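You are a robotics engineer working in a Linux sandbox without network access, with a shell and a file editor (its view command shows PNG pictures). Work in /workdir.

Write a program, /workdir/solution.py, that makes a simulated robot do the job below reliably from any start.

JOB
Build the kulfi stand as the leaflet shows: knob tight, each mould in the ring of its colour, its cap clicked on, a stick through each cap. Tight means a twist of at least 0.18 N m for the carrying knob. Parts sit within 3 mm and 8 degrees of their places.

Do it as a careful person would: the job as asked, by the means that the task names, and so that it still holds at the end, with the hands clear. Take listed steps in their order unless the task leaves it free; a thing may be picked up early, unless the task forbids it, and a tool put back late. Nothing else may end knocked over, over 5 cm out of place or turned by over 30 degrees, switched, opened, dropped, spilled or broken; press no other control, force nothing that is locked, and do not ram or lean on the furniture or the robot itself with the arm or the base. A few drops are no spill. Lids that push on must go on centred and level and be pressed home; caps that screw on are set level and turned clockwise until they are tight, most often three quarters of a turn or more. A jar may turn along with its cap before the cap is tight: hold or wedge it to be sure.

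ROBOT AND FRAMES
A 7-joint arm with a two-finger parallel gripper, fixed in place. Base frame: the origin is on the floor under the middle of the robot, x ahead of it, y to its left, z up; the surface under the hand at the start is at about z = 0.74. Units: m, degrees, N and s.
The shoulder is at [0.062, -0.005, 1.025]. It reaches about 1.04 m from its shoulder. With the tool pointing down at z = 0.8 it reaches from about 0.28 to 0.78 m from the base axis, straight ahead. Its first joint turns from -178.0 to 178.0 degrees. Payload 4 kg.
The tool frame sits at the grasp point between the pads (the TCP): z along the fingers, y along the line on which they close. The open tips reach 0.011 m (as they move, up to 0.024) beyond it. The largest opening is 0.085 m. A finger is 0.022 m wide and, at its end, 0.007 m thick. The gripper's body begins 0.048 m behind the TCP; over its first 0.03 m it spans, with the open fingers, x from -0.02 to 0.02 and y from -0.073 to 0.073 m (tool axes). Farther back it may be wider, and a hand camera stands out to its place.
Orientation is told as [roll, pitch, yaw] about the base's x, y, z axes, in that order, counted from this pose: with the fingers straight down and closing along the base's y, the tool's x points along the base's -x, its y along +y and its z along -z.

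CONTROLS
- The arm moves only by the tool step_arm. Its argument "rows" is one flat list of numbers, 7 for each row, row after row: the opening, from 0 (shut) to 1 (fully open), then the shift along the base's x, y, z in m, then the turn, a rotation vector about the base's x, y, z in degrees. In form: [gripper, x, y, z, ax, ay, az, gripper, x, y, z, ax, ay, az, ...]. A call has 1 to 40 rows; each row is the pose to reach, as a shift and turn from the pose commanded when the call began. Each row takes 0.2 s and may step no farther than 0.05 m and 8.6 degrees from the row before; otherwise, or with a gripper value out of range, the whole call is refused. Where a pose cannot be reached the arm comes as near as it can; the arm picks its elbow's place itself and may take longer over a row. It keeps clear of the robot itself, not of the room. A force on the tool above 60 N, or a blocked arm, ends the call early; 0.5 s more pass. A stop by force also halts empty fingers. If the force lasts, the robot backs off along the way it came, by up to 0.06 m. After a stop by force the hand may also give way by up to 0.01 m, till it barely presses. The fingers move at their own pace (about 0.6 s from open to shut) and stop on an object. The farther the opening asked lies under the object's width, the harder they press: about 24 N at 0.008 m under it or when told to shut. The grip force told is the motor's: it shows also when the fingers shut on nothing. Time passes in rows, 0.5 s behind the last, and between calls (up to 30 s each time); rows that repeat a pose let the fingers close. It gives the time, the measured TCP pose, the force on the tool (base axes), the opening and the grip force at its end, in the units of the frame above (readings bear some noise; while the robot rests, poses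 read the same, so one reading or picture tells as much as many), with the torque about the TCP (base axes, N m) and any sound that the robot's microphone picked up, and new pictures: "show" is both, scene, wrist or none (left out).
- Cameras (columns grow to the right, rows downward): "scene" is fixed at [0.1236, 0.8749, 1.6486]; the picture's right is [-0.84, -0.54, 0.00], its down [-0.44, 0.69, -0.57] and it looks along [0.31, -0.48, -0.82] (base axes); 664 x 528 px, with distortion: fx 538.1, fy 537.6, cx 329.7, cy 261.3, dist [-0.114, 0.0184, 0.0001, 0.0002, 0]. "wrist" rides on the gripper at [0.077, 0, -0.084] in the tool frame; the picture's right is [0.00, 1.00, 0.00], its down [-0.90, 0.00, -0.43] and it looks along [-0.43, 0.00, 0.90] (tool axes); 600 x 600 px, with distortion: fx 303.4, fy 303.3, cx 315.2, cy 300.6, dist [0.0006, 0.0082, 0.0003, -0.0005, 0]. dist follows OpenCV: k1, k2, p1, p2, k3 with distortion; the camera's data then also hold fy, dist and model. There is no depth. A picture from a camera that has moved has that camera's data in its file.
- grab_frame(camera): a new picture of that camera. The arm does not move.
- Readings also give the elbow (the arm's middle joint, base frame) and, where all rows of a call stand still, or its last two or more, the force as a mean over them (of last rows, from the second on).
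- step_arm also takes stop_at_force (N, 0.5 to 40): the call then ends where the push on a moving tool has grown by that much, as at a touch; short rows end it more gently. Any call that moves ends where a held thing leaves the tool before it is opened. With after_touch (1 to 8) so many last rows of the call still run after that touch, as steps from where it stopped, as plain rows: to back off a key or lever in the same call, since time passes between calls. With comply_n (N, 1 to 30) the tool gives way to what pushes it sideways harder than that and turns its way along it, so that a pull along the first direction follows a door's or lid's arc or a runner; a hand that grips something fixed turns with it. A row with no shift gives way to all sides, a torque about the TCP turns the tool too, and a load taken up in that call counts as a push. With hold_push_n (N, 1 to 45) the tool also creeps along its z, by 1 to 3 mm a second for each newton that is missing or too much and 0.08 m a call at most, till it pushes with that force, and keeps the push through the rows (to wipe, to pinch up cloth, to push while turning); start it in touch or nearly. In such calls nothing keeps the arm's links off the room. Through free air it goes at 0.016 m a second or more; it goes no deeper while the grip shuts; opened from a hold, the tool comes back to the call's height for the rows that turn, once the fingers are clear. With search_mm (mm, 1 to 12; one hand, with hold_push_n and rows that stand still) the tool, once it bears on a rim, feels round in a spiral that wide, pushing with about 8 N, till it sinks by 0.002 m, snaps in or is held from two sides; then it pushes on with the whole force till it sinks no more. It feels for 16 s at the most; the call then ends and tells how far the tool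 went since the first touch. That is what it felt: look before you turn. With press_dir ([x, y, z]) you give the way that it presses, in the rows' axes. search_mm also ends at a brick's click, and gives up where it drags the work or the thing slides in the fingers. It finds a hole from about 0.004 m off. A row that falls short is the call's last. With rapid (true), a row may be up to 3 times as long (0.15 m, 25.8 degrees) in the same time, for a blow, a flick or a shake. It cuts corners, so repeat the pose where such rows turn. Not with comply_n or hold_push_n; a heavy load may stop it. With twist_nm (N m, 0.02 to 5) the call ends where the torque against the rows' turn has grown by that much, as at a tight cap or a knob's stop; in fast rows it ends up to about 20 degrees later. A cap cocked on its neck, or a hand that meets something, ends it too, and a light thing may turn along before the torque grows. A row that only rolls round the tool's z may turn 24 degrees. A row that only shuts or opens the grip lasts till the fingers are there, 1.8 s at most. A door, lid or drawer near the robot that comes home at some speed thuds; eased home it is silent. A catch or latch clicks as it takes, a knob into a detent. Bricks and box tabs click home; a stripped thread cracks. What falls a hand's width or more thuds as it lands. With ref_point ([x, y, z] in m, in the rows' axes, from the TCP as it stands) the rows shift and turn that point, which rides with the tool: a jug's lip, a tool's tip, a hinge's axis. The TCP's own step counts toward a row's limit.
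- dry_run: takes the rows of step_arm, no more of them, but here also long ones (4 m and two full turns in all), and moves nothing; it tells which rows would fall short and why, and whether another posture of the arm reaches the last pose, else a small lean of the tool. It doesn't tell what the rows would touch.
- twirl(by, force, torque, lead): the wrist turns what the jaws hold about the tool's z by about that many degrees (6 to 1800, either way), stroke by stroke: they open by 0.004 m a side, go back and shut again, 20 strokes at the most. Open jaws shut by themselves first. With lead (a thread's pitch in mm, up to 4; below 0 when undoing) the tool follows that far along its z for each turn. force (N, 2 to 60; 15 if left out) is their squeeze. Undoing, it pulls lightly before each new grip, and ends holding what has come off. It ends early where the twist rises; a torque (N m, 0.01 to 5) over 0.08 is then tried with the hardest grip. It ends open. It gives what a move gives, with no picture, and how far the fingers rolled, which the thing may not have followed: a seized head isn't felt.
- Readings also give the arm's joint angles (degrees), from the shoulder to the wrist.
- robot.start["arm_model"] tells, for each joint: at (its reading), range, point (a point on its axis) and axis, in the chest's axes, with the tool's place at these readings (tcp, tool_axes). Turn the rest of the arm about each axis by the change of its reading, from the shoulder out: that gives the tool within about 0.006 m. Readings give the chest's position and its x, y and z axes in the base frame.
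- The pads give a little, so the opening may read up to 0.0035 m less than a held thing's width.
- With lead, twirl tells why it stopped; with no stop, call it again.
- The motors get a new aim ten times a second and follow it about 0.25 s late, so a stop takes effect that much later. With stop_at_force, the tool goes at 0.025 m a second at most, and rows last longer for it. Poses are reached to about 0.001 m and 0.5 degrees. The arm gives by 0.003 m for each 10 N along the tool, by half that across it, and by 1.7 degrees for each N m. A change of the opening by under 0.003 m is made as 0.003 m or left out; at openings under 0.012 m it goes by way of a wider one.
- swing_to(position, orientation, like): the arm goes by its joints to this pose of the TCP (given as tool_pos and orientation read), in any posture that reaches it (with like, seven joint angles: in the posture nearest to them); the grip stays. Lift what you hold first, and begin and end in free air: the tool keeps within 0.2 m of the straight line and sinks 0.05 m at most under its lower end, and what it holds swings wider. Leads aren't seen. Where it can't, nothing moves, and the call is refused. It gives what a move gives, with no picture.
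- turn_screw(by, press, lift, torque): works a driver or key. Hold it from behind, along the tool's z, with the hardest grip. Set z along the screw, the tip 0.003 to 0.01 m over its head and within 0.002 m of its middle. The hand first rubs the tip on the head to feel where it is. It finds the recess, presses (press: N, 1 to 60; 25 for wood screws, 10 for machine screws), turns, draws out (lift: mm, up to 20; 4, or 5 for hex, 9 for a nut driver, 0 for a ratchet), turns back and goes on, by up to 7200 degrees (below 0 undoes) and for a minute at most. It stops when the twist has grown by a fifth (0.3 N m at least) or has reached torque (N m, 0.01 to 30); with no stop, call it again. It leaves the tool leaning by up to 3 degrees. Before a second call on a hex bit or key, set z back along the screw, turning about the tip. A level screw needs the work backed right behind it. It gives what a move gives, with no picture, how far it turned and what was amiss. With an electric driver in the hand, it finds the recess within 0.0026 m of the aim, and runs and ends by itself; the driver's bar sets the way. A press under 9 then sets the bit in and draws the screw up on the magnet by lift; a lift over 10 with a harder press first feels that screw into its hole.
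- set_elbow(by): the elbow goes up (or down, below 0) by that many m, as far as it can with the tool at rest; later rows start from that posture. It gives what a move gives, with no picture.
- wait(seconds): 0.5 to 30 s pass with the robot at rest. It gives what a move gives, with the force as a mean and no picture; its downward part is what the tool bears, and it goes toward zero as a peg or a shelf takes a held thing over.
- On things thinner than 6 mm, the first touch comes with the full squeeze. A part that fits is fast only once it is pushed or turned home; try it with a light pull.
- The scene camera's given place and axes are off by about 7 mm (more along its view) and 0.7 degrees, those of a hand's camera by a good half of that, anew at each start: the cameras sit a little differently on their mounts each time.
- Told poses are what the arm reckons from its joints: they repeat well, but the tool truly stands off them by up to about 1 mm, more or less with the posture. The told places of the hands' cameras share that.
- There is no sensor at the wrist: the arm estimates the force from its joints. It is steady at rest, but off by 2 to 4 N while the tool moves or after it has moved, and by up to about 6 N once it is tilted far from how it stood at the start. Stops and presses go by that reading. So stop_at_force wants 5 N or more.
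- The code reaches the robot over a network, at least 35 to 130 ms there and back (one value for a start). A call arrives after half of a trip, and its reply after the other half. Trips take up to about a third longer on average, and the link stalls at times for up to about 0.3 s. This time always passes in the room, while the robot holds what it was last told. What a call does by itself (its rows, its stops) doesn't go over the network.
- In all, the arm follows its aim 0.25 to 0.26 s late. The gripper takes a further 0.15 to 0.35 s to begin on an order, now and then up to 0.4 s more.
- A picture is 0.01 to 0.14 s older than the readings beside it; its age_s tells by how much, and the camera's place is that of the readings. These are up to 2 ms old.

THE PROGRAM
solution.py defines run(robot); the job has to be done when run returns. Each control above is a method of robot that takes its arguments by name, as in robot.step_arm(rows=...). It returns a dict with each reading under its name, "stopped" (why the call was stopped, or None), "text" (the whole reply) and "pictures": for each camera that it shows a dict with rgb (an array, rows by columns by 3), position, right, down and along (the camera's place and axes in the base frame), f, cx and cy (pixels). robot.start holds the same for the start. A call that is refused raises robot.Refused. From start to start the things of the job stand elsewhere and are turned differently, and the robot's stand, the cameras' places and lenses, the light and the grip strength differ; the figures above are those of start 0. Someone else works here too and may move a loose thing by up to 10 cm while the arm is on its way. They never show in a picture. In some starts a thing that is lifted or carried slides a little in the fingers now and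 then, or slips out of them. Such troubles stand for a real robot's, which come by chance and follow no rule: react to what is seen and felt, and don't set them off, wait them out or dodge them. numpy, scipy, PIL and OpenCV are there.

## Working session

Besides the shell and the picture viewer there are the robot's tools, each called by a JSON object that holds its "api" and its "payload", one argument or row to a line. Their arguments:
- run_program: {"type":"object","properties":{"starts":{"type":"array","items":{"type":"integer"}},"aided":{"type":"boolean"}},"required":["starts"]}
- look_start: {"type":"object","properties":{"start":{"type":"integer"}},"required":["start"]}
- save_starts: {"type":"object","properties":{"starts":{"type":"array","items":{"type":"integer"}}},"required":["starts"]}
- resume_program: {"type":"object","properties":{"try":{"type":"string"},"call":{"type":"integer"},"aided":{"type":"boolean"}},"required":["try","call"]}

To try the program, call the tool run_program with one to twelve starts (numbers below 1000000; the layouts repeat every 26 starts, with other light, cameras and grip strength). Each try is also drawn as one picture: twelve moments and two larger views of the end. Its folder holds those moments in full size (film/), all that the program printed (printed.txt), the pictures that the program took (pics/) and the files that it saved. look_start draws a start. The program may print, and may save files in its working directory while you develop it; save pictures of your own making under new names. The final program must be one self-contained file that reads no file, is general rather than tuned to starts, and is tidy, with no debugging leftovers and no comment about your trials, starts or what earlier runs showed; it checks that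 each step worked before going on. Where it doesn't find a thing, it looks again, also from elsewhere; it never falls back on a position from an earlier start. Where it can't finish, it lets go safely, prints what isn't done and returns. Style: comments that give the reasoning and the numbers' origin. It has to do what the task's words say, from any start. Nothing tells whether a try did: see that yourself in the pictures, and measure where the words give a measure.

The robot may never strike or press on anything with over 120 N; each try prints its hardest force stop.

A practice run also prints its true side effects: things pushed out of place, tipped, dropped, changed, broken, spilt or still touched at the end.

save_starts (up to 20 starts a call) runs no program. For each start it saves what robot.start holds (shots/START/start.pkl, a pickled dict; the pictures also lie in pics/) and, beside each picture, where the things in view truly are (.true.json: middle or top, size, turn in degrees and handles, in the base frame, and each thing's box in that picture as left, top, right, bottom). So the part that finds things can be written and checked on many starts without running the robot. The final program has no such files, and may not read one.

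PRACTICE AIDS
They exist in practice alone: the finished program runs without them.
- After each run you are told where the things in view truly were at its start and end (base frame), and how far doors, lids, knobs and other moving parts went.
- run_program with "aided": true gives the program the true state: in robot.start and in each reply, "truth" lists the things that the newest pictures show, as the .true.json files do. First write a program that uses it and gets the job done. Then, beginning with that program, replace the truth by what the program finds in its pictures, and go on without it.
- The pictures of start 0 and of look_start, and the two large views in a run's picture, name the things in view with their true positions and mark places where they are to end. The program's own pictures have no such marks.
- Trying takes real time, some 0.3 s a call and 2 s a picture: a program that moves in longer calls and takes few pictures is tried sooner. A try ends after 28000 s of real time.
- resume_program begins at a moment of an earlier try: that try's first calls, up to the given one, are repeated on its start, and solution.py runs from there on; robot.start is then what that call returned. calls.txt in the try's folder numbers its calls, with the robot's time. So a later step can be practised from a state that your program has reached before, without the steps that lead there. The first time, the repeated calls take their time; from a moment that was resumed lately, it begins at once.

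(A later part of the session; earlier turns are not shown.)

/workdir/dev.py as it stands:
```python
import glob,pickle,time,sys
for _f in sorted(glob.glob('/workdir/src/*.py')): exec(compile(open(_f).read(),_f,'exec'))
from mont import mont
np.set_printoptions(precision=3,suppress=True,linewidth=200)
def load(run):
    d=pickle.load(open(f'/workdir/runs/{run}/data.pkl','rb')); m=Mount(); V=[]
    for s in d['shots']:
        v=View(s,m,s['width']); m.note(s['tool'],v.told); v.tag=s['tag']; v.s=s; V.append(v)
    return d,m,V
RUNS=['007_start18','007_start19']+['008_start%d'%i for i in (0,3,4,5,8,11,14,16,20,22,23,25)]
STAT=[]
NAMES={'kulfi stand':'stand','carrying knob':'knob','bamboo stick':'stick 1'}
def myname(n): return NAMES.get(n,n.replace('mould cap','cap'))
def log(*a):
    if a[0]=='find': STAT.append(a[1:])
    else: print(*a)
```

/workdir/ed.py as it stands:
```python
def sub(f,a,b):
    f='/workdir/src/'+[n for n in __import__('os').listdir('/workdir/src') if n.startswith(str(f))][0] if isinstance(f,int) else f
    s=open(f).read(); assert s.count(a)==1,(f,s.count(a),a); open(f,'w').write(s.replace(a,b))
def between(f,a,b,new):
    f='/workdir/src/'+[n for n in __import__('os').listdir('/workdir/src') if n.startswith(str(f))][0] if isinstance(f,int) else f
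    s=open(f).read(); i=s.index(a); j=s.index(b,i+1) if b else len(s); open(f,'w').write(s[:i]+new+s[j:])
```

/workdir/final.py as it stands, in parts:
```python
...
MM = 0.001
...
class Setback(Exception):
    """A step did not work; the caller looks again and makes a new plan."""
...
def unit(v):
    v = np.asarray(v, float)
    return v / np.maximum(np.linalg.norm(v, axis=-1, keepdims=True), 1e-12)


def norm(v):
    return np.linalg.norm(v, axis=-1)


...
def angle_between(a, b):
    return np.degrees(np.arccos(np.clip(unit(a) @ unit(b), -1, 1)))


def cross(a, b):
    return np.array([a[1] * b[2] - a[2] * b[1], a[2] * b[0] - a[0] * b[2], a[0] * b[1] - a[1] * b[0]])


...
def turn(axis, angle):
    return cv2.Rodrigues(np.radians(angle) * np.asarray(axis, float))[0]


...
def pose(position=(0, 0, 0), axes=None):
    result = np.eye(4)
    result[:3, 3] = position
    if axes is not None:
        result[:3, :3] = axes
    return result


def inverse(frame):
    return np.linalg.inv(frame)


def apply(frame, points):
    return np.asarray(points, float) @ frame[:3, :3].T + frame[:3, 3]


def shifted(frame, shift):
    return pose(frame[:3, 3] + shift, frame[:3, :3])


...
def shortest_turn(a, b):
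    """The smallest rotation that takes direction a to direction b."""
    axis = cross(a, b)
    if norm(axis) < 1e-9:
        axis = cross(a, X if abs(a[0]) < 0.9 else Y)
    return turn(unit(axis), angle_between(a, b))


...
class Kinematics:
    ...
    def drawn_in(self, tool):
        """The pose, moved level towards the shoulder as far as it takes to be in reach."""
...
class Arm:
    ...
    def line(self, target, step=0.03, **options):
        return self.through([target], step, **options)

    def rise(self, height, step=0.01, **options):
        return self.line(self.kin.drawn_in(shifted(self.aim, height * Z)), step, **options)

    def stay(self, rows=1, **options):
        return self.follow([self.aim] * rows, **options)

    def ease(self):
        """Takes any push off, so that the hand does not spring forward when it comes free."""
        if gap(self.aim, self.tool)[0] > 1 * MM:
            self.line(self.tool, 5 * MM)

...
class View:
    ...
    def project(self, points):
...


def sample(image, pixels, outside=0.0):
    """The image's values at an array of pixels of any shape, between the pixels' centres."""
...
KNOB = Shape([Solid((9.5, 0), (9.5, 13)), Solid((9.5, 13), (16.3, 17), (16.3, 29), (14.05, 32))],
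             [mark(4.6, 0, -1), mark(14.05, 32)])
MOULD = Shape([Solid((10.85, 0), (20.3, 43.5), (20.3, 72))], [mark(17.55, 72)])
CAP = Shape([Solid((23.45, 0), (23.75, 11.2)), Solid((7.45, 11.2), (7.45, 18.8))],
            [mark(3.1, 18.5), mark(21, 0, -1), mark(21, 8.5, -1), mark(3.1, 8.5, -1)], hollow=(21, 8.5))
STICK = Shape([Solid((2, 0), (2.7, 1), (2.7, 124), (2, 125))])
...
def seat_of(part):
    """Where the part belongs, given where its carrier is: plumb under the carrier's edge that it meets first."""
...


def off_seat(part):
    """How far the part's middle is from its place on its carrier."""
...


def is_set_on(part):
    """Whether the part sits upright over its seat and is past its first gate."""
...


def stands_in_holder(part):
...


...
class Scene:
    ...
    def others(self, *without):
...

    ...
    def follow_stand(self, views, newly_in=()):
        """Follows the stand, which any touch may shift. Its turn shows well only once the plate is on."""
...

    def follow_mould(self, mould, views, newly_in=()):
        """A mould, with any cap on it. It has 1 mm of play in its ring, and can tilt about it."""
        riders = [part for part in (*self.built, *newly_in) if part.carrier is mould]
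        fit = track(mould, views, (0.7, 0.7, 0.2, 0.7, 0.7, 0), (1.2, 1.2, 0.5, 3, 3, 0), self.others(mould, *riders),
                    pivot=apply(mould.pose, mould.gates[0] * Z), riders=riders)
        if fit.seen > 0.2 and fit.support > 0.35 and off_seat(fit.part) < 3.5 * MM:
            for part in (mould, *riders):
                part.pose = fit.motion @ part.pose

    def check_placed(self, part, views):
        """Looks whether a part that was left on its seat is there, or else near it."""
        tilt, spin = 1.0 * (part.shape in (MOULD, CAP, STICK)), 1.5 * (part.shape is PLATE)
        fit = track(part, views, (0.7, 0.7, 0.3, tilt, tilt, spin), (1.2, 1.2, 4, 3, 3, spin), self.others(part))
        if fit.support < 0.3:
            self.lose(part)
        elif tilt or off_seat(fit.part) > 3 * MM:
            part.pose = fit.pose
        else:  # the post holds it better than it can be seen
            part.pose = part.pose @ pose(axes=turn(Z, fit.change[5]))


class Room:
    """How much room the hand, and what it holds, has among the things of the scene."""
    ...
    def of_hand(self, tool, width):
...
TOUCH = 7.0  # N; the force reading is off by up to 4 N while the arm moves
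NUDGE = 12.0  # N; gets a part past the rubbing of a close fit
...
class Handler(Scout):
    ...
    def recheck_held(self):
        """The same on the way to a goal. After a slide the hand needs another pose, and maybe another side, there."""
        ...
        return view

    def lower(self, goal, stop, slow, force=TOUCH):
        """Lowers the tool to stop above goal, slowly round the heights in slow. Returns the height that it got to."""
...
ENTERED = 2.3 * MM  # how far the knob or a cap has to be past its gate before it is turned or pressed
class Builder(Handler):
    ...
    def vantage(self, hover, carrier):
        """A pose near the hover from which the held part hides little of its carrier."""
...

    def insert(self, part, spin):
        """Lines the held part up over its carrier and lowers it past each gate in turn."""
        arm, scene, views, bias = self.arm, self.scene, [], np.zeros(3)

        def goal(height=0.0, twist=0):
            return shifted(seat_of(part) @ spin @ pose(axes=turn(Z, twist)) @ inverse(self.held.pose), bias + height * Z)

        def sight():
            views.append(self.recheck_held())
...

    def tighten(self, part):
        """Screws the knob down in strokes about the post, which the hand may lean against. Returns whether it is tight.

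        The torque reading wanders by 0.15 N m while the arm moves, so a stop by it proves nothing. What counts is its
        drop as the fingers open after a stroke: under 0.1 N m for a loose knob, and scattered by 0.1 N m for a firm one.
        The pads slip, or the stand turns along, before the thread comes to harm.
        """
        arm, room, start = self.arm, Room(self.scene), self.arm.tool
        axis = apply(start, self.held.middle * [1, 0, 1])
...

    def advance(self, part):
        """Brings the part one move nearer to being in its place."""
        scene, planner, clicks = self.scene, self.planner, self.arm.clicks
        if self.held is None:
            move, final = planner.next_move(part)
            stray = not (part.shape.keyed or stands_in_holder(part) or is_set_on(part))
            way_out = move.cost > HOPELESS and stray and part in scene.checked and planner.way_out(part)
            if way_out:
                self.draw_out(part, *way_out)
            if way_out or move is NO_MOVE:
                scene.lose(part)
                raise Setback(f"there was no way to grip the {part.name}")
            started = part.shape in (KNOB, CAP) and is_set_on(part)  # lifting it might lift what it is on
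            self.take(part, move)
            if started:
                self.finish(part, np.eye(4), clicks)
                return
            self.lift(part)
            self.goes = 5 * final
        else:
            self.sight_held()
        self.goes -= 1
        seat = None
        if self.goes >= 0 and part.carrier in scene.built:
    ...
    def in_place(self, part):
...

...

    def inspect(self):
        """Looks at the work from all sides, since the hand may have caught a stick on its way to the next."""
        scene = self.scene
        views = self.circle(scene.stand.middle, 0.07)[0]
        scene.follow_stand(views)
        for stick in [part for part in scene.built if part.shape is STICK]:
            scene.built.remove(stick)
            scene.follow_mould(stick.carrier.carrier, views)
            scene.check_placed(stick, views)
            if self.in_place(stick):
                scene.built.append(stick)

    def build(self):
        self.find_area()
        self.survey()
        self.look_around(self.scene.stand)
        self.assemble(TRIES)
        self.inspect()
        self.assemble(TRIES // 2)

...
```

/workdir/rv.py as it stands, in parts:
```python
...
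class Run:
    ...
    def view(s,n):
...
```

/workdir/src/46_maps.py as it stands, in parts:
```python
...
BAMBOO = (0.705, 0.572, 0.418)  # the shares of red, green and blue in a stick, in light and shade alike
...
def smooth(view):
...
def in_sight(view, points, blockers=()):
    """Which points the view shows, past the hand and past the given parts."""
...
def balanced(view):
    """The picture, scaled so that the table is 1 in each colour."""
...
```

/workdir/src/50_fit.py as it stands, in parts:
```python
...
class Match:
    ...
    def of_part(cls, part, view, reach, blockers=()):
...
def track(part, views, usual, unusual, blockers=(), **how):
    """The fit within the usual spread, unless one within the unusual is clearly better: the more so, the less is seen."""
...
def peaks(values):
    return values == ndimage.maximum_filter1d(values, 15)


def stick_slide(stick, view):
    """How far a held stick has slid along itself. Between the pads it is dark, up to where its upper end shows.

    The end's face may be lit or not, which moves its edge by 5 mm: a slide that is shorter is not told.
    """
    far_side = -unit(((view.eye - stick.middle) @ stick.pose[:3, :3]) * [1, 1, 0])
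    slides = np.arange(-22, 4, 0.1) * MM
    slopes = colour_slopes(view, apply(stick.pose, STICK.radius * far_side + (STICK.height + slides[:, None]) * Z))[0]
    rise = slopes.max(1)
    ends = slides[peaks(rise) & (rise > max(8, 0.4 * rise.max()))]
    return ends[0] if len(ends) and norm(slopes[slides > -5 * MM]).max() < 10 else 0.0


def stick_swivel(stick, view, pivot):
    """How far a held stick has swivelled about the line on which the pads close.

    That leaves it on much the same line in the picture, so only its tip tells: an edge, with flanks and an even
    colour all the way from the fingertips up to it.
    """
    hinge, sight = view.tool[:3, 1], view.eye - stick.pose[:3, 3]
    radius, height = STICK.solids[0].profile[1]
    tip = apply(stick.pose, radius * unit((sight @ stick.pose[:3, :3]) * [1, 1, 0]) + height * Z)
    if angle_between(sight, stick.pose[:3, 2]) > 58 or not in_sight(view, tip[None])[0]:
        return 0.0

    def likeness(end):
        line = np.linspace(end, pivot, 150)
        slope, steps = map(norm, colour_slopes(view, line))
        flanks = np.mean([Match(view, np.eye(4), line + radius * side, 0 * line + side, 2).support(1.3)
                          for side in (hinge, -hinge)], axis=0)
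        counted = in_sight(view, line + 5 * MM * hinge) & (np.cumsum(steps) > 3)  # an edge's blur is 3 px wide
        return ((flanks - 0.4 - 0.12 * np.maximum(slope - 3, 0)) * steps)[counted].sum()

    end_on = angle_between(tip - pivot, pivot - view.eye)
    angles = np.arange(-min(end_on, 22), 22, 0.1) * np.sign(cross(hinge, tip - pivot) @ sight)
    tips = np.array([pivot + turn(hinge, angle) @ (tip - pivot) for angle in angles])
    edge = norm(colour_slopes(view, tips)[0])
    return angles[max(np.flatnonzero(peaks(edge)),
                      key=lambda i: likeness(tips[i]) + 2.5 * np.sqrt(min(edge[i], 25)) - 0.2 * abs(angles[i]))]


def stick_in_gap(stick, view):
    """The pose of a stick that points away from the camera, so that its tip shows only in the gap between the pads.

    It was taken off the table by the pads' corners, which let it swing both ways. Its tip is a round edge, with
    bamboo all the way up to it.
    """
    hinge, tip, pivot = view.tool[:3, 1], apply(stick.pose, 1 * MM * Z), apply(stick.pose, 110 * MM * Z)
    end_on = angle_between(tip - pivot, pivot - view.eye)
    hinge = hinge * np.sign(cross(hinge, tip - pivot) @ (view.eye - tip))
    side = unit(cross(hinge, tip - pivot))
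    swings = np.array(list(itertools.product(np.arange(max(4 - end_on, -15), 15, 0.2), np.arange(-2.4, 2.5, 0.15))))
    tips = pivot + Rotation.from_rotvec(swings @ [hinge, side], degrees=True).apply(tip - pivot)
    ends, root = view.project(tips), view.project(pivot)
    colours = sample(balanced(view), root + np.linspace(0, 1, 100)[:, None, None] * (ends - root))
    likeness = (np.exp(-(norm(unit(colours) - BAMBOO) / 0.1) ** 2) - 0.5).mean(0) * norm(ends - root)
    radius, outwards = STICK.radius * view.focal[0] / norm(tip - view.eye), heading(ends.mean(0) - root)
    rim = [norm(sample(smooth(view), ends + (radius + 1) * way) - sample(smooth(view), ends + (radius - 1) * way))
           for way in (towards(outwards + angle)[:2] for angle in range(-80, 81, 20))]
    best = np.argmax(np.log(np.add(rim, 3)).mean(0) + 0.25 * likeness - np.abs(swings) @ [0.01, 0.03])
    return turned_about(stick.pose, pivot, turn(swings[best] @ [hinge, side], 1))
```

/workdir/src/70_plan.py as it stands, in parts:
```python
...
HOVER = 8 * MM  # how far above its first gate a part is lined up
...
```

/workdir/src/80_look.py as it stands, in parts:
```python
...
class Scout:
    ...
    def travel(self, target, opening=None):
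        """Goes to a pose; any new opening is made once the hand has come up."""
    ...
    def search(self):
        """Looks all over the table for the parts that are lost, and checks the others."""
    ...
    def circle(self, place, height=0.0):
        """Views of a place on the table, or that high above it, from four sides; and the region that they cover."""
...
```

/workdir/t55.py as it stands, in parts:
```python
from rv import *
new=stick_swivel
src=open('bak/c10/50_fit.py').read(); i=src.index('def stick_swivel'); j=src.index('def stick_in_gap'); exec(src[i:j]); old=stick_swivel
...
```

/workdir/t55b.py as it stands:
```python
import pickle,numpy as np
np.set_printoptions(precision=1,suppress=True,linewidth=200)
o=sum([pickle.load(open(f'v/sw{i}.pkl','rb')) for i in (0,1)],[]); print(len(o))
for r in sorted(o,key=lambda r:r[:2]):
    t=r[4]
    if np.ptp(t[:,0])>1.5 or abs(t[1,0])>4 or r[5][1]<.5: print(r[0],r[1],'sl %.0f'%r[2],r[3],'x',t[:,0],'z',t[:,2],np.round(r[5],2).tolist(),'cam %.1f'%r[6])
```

View /workdir/v/a.png

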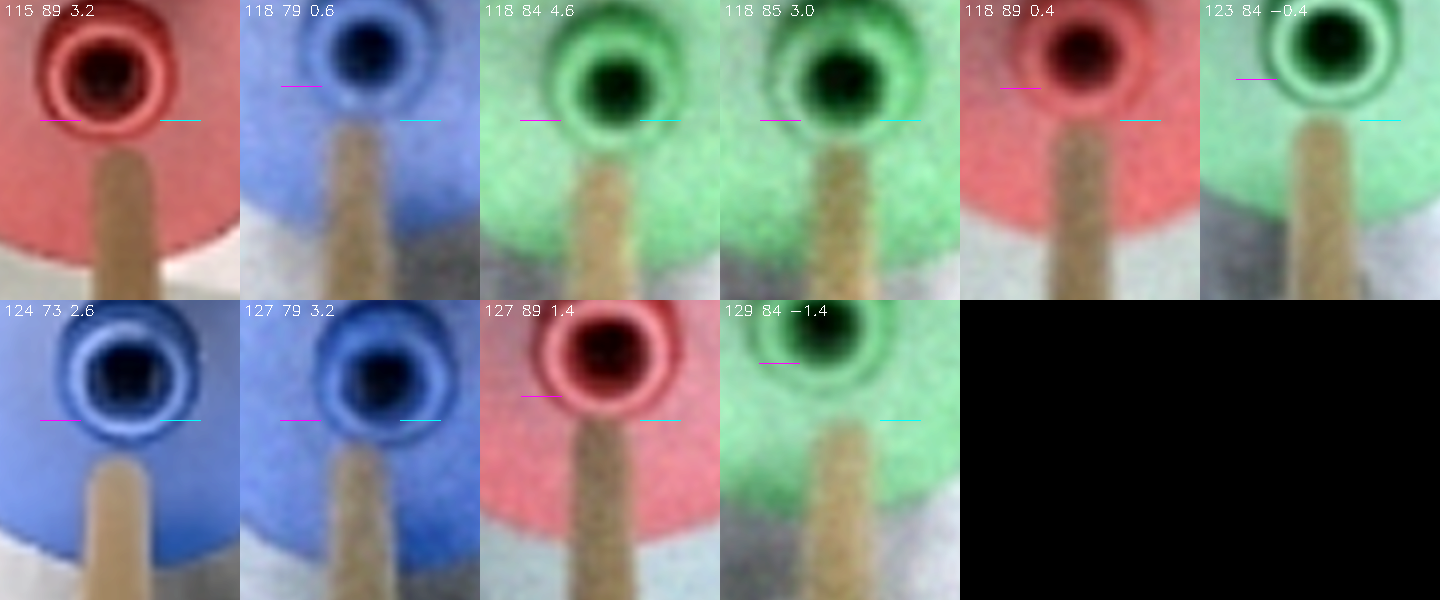

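```bash
cd /workdir && export OMP_NUM_THREADS=1 OPENBLAS_NUM_THREADS=1 && python - <<'EOF'
from ed import *
sub(50,'''so only its tip tells: an edge, with flanks and an even
    colour all the way from the fingertips up to it.''','''so only its tip tells: an edge, with flanks and even
    bamboo all the way from the fingertips up to it.''')
sub(50,'''        counted = in_sight(view, line + 5 * MM * hinge) & (np.cumsum(steps) > 3)  # an edge's blur is 3 px wide
        return ((flanks - 0.4 - 0.12 * np.maximum(slope - 3, 0)) * steps)[counted].sum()
''','''        way = np.cumsum(steps)  # the tip's own blur reaches 3 px in
        faults = 0.12 * np.maximum(slope - 3, 0) * (way > 3) + 3 * (1 - bamboo(view, view.project(line))) * (way > 1) * (way < 8)
        return ((flanks - 0.4 - faults) * steps)[in_sight(view, line + 5 * MM * hinge)].sum()
''')
sub(50,'''def stick_slide(stick, view):''','''def bamboo(view, pixels):
    """How much the colour at the pixels is a stick's, from 0 to 1."""
    return np.exp(-(norm(unit(sample(smooth(view), pixels) / view.mount.grey) - BAMBOO) / 0.1) ** 2)


def stick_slide(stick, view):''')
sub(50,'''    colours = sample(balanced(view), root + np.linspace(0, 1, 100)[:, None, None] * (ends - root))
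    likeness = (np.exp(-(norm(unit(colours) - BAMBOO) / 0.1) ** 2) - 0.5).mean(0) * norm(ends - root)
''','''    likeness = (bamboo(view, np.linspace(root, ends, 100)) - 0.5).mean(0) * norm(ends - root)
''')
EOF
(python t55.py 0 & python t55.py 1; wait) 2>&1 | tail -3 | cut -c1-200; python t55b.py | tail -50 | grep -v "024_start65\|026"; python t56.py
```

```text
024_start55 145 sl -0 -12 x [5.  1.2 1.2] z [-0.1 -0.  -0. ] [0.77, 0.86, 0.86] cam -1.6
024_start58 121 sl 4 -12 x [ 2.4 -1.4 -6.8] z [ 0.1 -0.1 -0.7] [0.79, 0.82, 0.64] cam 0.7
024_start58 126 sl 0 -12 x [ 2.4 -6.2 -6.2] z [-0.  -0.2 -0.2] [0.74, 0.77, 0.76] cam 0.7
024_start62 103 sl 4 -12 x [-0.2 -0.2 -8.7] z [-0.  -0.  -0.9] [0.8, 0.8, 0.73] cam -1.5
024_start62 108 sl 0 6 x [ -2.6 -11.3 -11.3] z [-0.  -0.5 -0.6] [0.87, 0.7, 0.71] cam -1.5
028_start109 79 sl 4 -12 x [ 3.6 -4.2 -9. ] z [ 0.2 -0.4 -1. ] [0.74, 0.71, 0.67] cam -5.3
028_start109 86 sl 4 6 x [-43.2  -1.8  -1.8] z [-11.4  -0.1  -0.1] [0.01, 0.8, 0.8] cam -5.3
028_start109 89 sl 4 12 x [7.6 7.6 7.6] z [0.2 0.2 0.2] [0.85, 0.85, 0.85] cam -5.3
028_start109 90 sl 4 -6 x [24. 10. 24.] z [-1.   0.2 -1. ] [0.85, 0.66, 0.85] cam -5.3
028_start115 79 sl 15 -12 x [  1.5   1.5 -47.2] z [  0.4   0.4 -24.2] [0.85, 0.85, 0.35] cam -3.1
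028_start115 89 sl 8 -6 x [ 3.2 -0.  -0. ] z [0.4 0.  0. ] [0.76, 0.86, 0.86] cam -3.1
028_start118 79 sl 4 -12 x [ 3.8 -4.8 -4.8] z [ 0.2 -0.4 -0.4] [0.75, 0.7, 0.66] cam 2.1
028_start118 80 sl 4 6 x [ 1.2 -5.6  0.8] z [ 0.1 -0.5  0. ] [0.8, 0.7, 0.8] cam 2.1
028_start118 84 sl -0 6 x [ 4.6  1.6 -3.2] z [-0.1 -0.  -0.1] [0.64, 0.7, 0.61] cam 2.1
028_start118 85 sl -0 6 x [ 3. -0. -0.] z [-0. -0. -0.] [0.63, 0.69, 0.69] cam 2.1
028_start118 89 sl -0 -6 x [3.4 0.4 0.4] z [-0.1 -0.  -0. ] [0.77, 0.87, 0.87] cam 2.1
028_start118 90 sl -0 6 x [  1.8 -14.5 -14.5] z [-0.  -0.8 -0.8] [0.73, 0.69, 0.68] cam 2.1
028_start118 95 sl -0 -6 x [ 1.   1.  -8.4] z [-0.  -0.  -0.3] [0.81, 0.81, 0.8] cam 2.1
028_start120 87 sl -0 6 x [ -1.4 -10.  -10. ] z [ 0.  -0.4 -0.4] [0.85, 0.73, 0.76] cam -1.1
028_start123 79 sl -1 -6 x [ -1.6  -1.6 -10.1] z [ 0.   0.  -0.4] [0.77, 0.77, 0.59] cam -1.4
028_start123 84 sl 0 12 x [ 3.6 -0.4 -0.4] z [-0.1  0.   0. ] [0.74, 0.8, 0.8] cam -1.4
028_start123 85 sl 0 12 x [ 2.  -4.4 -4.4] z [-0.  -0.1 -0.1] [0.77, 0.69, 0.69] cam -1.4
028_start123 90 sl 0 6 x [ -1.8 -13.7 -13.7] z [-0.  -0.9 -0.9] [0.75, 0.7, 0.7] cam -1.4
028_start123 95 sl -0 6 x [-0.  -0.  -5.6] z [-0.  -0.  -0.1] [0.85, 0.85, 0.78] cam -1.4
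028_start124 73 sl 4 -6 x [ 2.6 -6.  -6. ] z [ 0.1 -0.5 -0.5] [0.75, 0.71, 0.69] cam 1.8
028_start124 74 sl 4 -6 x [-0.6 -0.6 -8.2] z [-0.  -0.  -0.8] [0.83, 0.83, 0.66] cam 1.8
028_start124 84 sl -0 12 x [ -1.8 -10.9 -10.9] z [-0.  -0.5 -0.5] [0.85, 0.69, 0.69] cam 1.8
028_start126 84 sl 0 -12 x [ -0.2  -7.2 -13.3] z [-0.  -0.3 -0.9] [0.78, 0.72, 0.7] cam 2.6
028_start127 79 sl 4 6 x [ 3.2  1.  -6. ] z [ 0.2  0.1 -0.5] [0.75, 0.82, 0.66] cam -0.7
028_start127 80 sl 4 6 x [ 1.  -6.6 -6.6] z [ 0.1 -0.6 -0.6] [0.87, 0.68, 0.67] cam -0.7
028_start127 85 sl 0 -6 x [-0.2 -4.  -4. ] z [-0.  -0.1 -0.1] [0.78, 0.68, 0.68] cam -0.7
028_start127 89 sl 0 6 x [3.6 1.4 1.4] z [-0. -0. -0.] [0.7, 0.79, 0.79] cam -0.7
028_start127 90 sl 0 6 x [ 2.  -6.9 -6.9] z [-0.  -0.2 -0.2] [0.81, 0.71, 0.72] cam -0.7
028_start129 79 sl 4 12 x [-1.  -1.  -5.6] z [-0.1 -0.1 -0.5] [0.8, 0.75, 0.55] cam 3.2
028_start129 80 sl 4 6 x [ -0.2  -0.2 -10.8] z [-0.  -0.  -1.2] [0.8, 0.8, 0.46] cam 3.2
028_start129 84 sl 4 -6 x [ 3.8 -8.8 -8.8] z [ 0.2 -0.9 -0.9] [0.68, 0.58, 0.59] cam 3.2
028_start129 85 sl 4 -6 x [ 0.8 -7.4 -9.6] z [ 0.1 -0.7 -1. ] [0.67, 0.54, 0.61] cam 3.2
028_start129 89 sl 0 -6 x [ 0.2  0.2 -5.6] z [ 0.   0.  -0.2] [0.8, 0.8, 0.82] cam 3.2
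028_start129 90 sl 0 -6 x [ -0.6  -9.4 -13.1] z [-0.  -0.4 -0.8] [0.79, 0.73, 0.72] cam 3.2
22
-0.7334207782159856 1.7172171992549343
```

View /workdir/v/a.png

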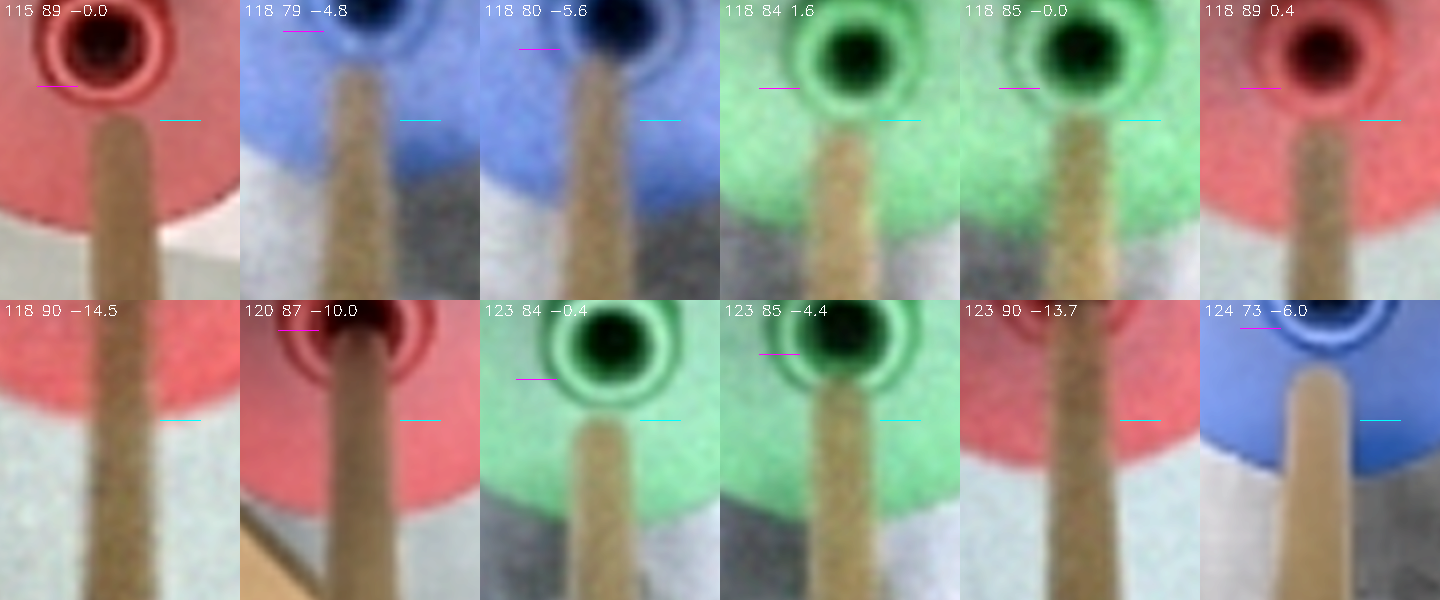

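```bash
cd /workdir && export OMP_NUM_THREADS=1 OPENBLAS_NUM_THREADS=1 && python - <<'EOF'
from ed import *
sub(50,'''so only its tip tells: an edge, with flanks and even
    bamboo all the way from the fingertips up to it.''','''so only its tip tells: an edge, with flanks and no
    other edge all the way from the fingertips up to it.''')
between(50,'''        way = np.cumsum(steps)  # the tip's''','''
    end_on = angle_between(tip - pivot, pivot - view.eye)
    angles''','''        way = np.cumsum(steps)  # the tip's own blur reaches 3 px in
        faults = np.maximum(slope - 3, 0) * (0.12 * steps * (way > 3) + PK * peaks(slope) * (way > 1.5))
        return ((flanks - 0.4) * steps - faults)[in_sight(view, line + 5 * MM * hinge)].sum()
''')
sub(50,"line = np.linspace(end, pivot, 150)","line = np.linspace(end, pivot, 500)")
sub(50,"ndimage.maximum_filter1d(values, 15)","ndimage.maximum_filter1d(values, PW)")
sub('t55.py',"new=stick_swivel","import dev,os; dev.PK=float(os.environ['PK']); dev.PW=int(os.environ['PW'])\nnew=stick_swivel")
EOF
cat > t55c.py <<'EOF'
import pickle,numpy as np
o=sorted(sum([pickle.load(open(f'v/sw{i}.pkl','rb')) for i in (0,1)],[]),key=lambda r:r[:2])
for k in (0,1):
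    d=[(a[0][9:],a[1],round(a[4][k,0],1),round(b[4][k,0],1)) for a,b in zip(o,o[1:]) if a[0]==b[0] and a[1]+1==b[1] and abs(a[4][k,0]-b[4][k,0])>1.5]
    print('sup %.4f'%np.mean([r[5][k] for r in o]),len(d),' '.join('%s/%d:%s,%s'%x for x in d)*k)
print('pert',[(r[0][9:],r[1]) for r in o if abs(r[4][1,0]-r[4][2,0])>1.5])
EOF
for c in "0.3 15" "0.3 7" "0.6 7"; do set -- $c; export PK=$1 PW=$2; echo $c; (python t55.py 0 & python t55.py 1; wait) 2>&1 | tail -3 | cut -c1-200; python t55c.py; done
```

```text
0.3 15
sup 0.8098 26 
sup 0.8189 17 58/121:2.4,-0.8 58/126:2.4,0.0 59/110:1.1,-1.3 59/180:0.0,-1.5 59/190:-3.1,-0.7 65/184:12.1,10.5 52/20:6.6,0.2 52/22:0.7,-2.4 52/23:-2.4,0.7 109/79:3.6,1.4 109/88:-1.8,7.6 109/89:7.6,10.0 115/84:2.0,0.2 118/84:1.6,-0.0 123/84:-0.4,2.0 124/73:-6.0,-0.6 129/84:-1.4,0.8
pert [('52', 22), ('109', 90), ('115', 79), ('118', 84), ('129', 85)]
0.3 7
sup 0.8113 22 
sup 0.8213 11 59/110:1.1,-1.3 59/180:0.0,-1.5 52/20:6.6,0.2 52/22:0.7,-2.4 109/88:-1.8,7.6 109/89:7.6,10.0 118/84:1.6,-0.0 118/94:0.4,-2.0 123/84:-0.4,2.0 129/84:-1.4,0.8 129/89:0.2,-2.6
pert [('52', 21), ('52', 22), ('109', 90), ('115', 79), ('129', 85)]
0.6 7
sup 0.8113 22 
sup 0.8198 11 59/110:1.1,-1.3 59/180:0.0,-1.5 52/20:6.6,-8.1 52/22:-7.4,-2.4 109/88:-1.8,7.6 109/89:7.6,24.0 118/84:1.6,-0.0 118/94:0.4,-2.0 123/84:-0.4,2.0 129/84:-1.4,0.8 129/89:0.2,-2.6
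pert [('115', 79), ('129', 85)]
```

```bash
cd /workdir && export OMP_NUM_THREADS=1 OPENBLAS_NUM_THREADS=1 && export PK=0.4 PW=7 && (python t55.py 0 & python t55.py 1; wait) 2>&1 | tail -3 | cut -c1-200; python t55c.py; sed -i "s/^    if r\[0\]\[:3\]=='028'.*/    if '%s\/%d'%(r[0][9:],r[1]) in sys.argv[1:]:/" t56.py; python t56.py 59/110 59/111 59/181 118/94 118/95 123/85 129/85 129/89 129/90 52/21 52/22 52/23
```

```text
sup 0.8113 22 
sup 0.8209 12 59/110:1.1,-1.3 59/180:0.0,-1.5 52/20:6.6,0.2 52/21:0.2,-7.4 52/22:-7.4,-2.4 109/88:-1.8,7.6 109/89:7.6,10.0 118/84:1.6,-0.0 118/94:0.4,-2.0 123/84:-0.4,2.0 129/84:-1.4,0.8 129/89:0.2,-2.6
pert [('52', 21), ('109', 90), ('115', 79), ('129', 85)]
14
-0.5350358342883835 1.4920471310440993
```

View /workdir/v/a.png

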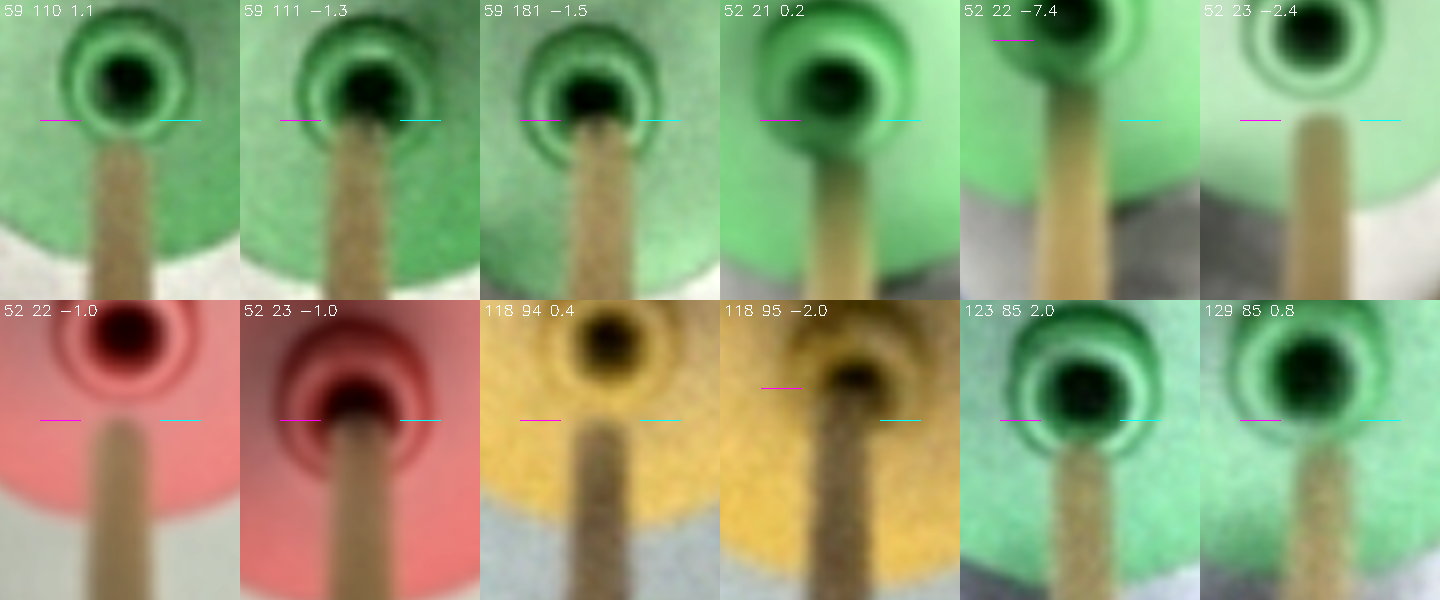

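```bash
cd /workdir && export OMP_NUM_THREADS=1 OPENBLAS_NUM_THREADS=1 && python - <<'EOF'
from ed import *
sub(50,"PK * peaks","0.3 * peaks"); sub(50,"(values, PW)","(values, 7)")
between(90,'''    def insert(self, part, spin):''','''    def tighten(''','''    def beside_hole(self, hover):
        """A pose near a stick's hover, from which its tip shows against the plain top of the cap."""
        room = Room(self.scene)
        return max((self.kin.drawn_in(shifted(hover, 12 * MM * Z + side * MM * hover[:3, 1])) for side in (-14, 14)),
                   key=lambda tool: room.of_hand(tool, self.grip_width) + room.of_part(STICK, tool @ self.held.pose))

    def insert(self, part, spin):
        """Lines the held part up over its carrier and lowers it past each gate in turn."""
        arm, scene, views, bias = self.arm, self.scene, [], np.zeros(3)
        stick, hover = part.shape is STICK, part.gates[0] + HOVER

        def goal(height=0.0, twist=0):
            return shifted(seat_of(part) @ spin @ pose(axes=turn(Z, twist)) @ inverse(self.held.pose), bias + height * Z)

        def sight():
            if stick:
                self.travel(self.beside_hole(goal(hover)))
            views.append(self.recheck_held())
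            scene.follow_stand(views)
            if part.shape in (CAP, STICK):
                scene.follow_mould(part.carrier.carrier if stick else part.carrier, views)

        if not stick:
            self.travel(self.vantage(goal(hover), part.carrier))
            sight()
            self.travel(goal(hover))
        sight()
        for gate, stop in zip(part.gates, [*(part.gates[1:] + 4 * MM), (-9 if stick else -5) * MM]):
            past = {KNOB: gate - ENTERED, CAP: gate - ENTERED, STICK: 15 * MM}.get(part.shape, max(stop + 2.5 * MM, 4.5 * MM))
            lowest = stop + 1.5 * MM if stick else -np.inf  # a stick that meets no bottom is not in the mould
            for way in (0, -1, 1):
                target = goal(0, 3 * way * part.shape.keyed)
                if stick:  # its tip is least certain along the camera's sight
                    target = shifted(target, 2 * MM * way * cross(target[:3, 1], -Z))
                if any(lowest < self.lower(target, stop, [gate, 0], force) < past for force in (TOUCH, NUDGE)):
                    break
                if not stick:  # which would only swivel
                    arm.stay(3, hold_push_n=8, search_mm=4, press_dir=[0, 0, -1])
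                    felt = (arm.tool - target)[:3, 3] * [1, 1, 0]
                    log('searched', felt / MM, (arm.tool - target)[2, 3] / MM)
                    arm.ease()
                    if self.lower(shifted(target, felt), stop, [gate, 0]) < past:
                        bias += felt
                        break
                arm.rise(goal(gate + 5 * MM)[2, 3] - arm.aim[2, 3])
                views.clear()
                sight()
            else:
                self.goes -= 2
                if part.shape in (CAP, STICK):
                    self.inspect()
                raise Setback(f"the {part.name} does not go in")

''')
between(90,'''    def inspect(self):''','''    def build(''','''    def inspect(self):
        """Looks at the work from all sides, for a touch can tip a mould in its ring or catch a stick."""
        scene = self.scene
        views = self.circle(scene.stand.middle, 0.07 * (self.held is None))[0]
        scene.follow_stand(views)
        for part in [part for part in scene.built if part.shape in (MOULD, CAP, STICK)]:
            scene.built.remove(part)
            if part.shape is MOULD:
                scene.follow_mould(part, views, tipped=True)
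            elif part.shape is STICK:
                part.pose = part.carrier.pose @ part.seat
                scene.check_placed(part, views)
            if self.in_place(part) or any(cap.carrier is part for cap in self.fastened):  # it is righted by its cap
                scene.built.append(part)

''')
sub(90,'''    def advance(self, part):''','''    def straighten(self, cap):
        """Stands a tipped mould upright in its ring again, by the cap that is on it."""
        cap.carrier.pose, now = seat_of(cap.carrier), self.arm.tool @ self.held.pose
        target = pose(seat_of(cap)[:3, 3], shortest_turn(now[:3, 2], Z) @ now[:3, :3]) @ inverse(self.held.pose)
        self.arm.line(shifted(target, 5 * MM * Z), 2 * MM, swing=2, stop_at_force=NUDGE)
        self.lower(target, -5 * MM, [0])

    def advance(self, part):''')
sub(90,'''            stray = not (part.shape.keyed or stands_in_holder(part) or is_set_on(part))
''','''            tipped = part in self.fastened and part.carrier.tilt > 5
            stray = not (part.shape.keyed or stands_in_holder(part) or is_set_on(part) or tipped)
''')
sub(90,'''            if started:
''','''            if tipped:
                self.straighten(part)
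            if started or tipped:
''')
between(65,'''    def follow_mould(''','''    def check_placed''','''    def follow_mould(self, mould, views, newly_in=(), tipped=False):
        """A mould, with any cap on it. It has 1 mm of play in its ring, and a knock can tip it by 20 degrees."""
        riders, more = [part for part in (*self.built, *newly_in) if part.carrier is mould], 3 if tipped else 1
        fit = track(mould, views, (0.7, 0.7, 0.2, 0.7, 0.7, 0), more * np.array([1.2, 1.2, 0.5, 3, 3, 0]),
                    self.others(mould, *riders), pivot=apply(mould.pose, mould.gates[0] * Z), riders=riders)
        log('carrier', fit)
        if fit.seen > 0.2 and fit.support > 0.35 and off_seat(fit.part) < more * 3.5 * MM:
            for part in (mould, *riders):
                part.pose = fit.motion @ part.pose

''')
EOF
cat > t57.py <<'EOF'
from rv import *
import dev
L=[]; dev.log=lambda k,f,*a: L.append('%s%.2f/%.2f'%(k[0],f.support,f.other.support))
for d in sorted(glob.glob('runs/02[48]*/dev.pkl')):
    R=Run(d.split('/')[1]); lg=open(R.dir+'/log.txt').read()
    if 'final look' not in lg: continue
    m=re.search(r'stand pic (\d+)',lg.split('final look')[1])
    if not m: continue
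    n=int(m[1]); S=R.scene(n); views=[R.view(k) for k in range(n-3,n+1)]; L.clear()
    B=Builder.__new__(Builder); B.scene=S; B.held=None; B.fastened={p for p in S.built if p.shape in (CAP,KNOB)}; B.circle=lambda *a:(views,None); was=list(S.built)
    B.inspect(); print(d[5:17],' '.join(L),[round(float(p.tilt),1) for p in S.built if p.shape is MOULD],[p.name for p in was if p not in S.built])
EOF
python t57.py
```

```text
024_start52/ s0.50/0.50 c0.42/0.43 c0.41/0.41 c0.49/0.19 c0.44/0.44 p0.86/0.89 p0.78/0.78 p0.70/0.70 [0.4, 0.4, 21.8, 1.2] ['red cap']
024_start53/ s0.53/0.53 c0.38/0.38 c0.39/0.39 c0.46/0.46 c0.46/0.47 p0.84/0.86 p0.88/0.87 p0.76/0.76 p0.82/0.84 [0.6, 1.0, 0.6, 0.6] []
024_start55/ s0.58/0.58 c0.44/0.45 c0.41/0.41 c0.46/0.46 c0.46/0.46 p0.80/0.81 p0.88/0.87 p0.79/0.79 p0.80/0.81 [0.5, 0.9, 0.3, 0.8] []
024_start58/ s0.58/0.58 c0.46/0.46 c0.42/0.42 c0.48/0.48 c0.47/0.47 p0.80/0.81 p0.73/0.79 p0.84/0.84 [0.6, 0.2, 3.1, 0.5] []
024_start59/ s0.59/0.59 c0.44/0.45 c0.41/0.42 c0.47/0.47 c0.46/0.46 p0.86/0.88 p0.84/0.84 p0.84/0.84 [0.5, 0.2, 0.5, 0.8] []
024_start61/ s0.59/0.59 c0.46/0.47 c0.44/0.44 c0.50/0.50 c0.49/0.49 p0.87/0.88 p0.89/0.89 p0.84/0.85 p0.87/0.87 [0.7, 0.5, 0.3, 0.6] []
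024_start62/ s0.58/0.58 c0.43/0.43 c0.41/0.41 c0.48/0.49 c0.47/0.47 p0.88/0.88 p0.85/0.83 p0.82/0.82 p0.84/0.84 [1.0, 0.3, 1.0, 1.4] []
024_start65/ s0.60/0.60 c0.47/0.47 c0.47/0.47 c0.46/0.47 c0.48/0.48 p0.84/0.85 p0.83/0.83 p0.83/0.83 [0.3, 0.5, 0.7, 0.6] []
028_start109 s0.55/0.55 c0.53/0.24 c0.44/0.44 c0.48/0.48 c0.47/0.48 p0.76/0.79 p0.78/0.79 p0.82/0.82 [18.6, 0.9, 0.3, 0.3] ['green cap', 'stick for the green cap']
028_start115 s0.60/0.60 c0.47/0.47 c0.45/0.46 c0.48/0.48 c0.47/0.47 p0.89/0.90 p0.92/0.69 p0.90/0.91 p0.86/0.86 [0.3, 0.3, 0.6, 0.7] []
028_start116 s0.58/0.58 c0.43/0.44 c0.41/0.42 c0.46/0.46 c0.46/0.47 p0.83/0.85 p0.85/0.80 p0.81/0.75 p0.82/0.83 [0.5, 1.3, 0.3, 0.5] []
028_start118 s0.53/0.53 c0.40/0.41 c0.35/0.40 c0.45/0.46 c0.44/0.45 p0.84/0.84 p0.88/0.41 p0.74/0.75 p0.83/0.84 [1.3, 1.1, 0.9, 1.0] []
028_start120 s0.60/0.60 c0.48/0.48 c0.45/0.45 c0.46/0.47 c0.47/0.47 p0.82/0.89 p0.91/0.91 p0.82/0.81 p0.85/0.86 [0.4, 0.5, 0.8, 0.7] []
028_start123 s0.54/0.55 c0.46/0.46 c0.43/0.43 c0.44/0.45 c0.44/0.44 p0.84/0.85 p0.76/0.80 p0.80/0.80 p0.81/0.81 [0.1, 1.0, 0.5, 1.1] []
028_start124 s0.61/0.61 c0.46/0.47 c0.43/0.43 c0.49/0.49 c0.47/0.47 p0.92/0.92 p0.89/0.90 p0.82/0.83 p0.86/0.86 [1.4, 0.8, 0.2, 0.3] []
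028_start126 s0.58/0.58 c0.41/0.41 c0.41/0.41 c0.46/0.45 c0.47/0.47 p0.85/0.87 p0.88/0.89 p0.79/0.79 p0.80/0.81 [0.3, 0.7, 1.0, 1.1] []
028_start127 s0.56/0.56 c0.43/0.43 c0.38/0.38 c0.47/0.47 c0.46/0.46 p0.75/0.81 p0.84/0.85 p0.81/0.80 p0.81/0.82 [0.4, 0.1, 0.5, 1.2] []
028_start129 s0.55/0.55 c0.40/0.40 c0.38/0.38 c0.45/0.46 c0.46/0.46 p0.83/0.83 p0.77/0.80 p0.77/0.61 p0.78/0.79 [0.7, 0.8, 0.7, 0.5] []
```

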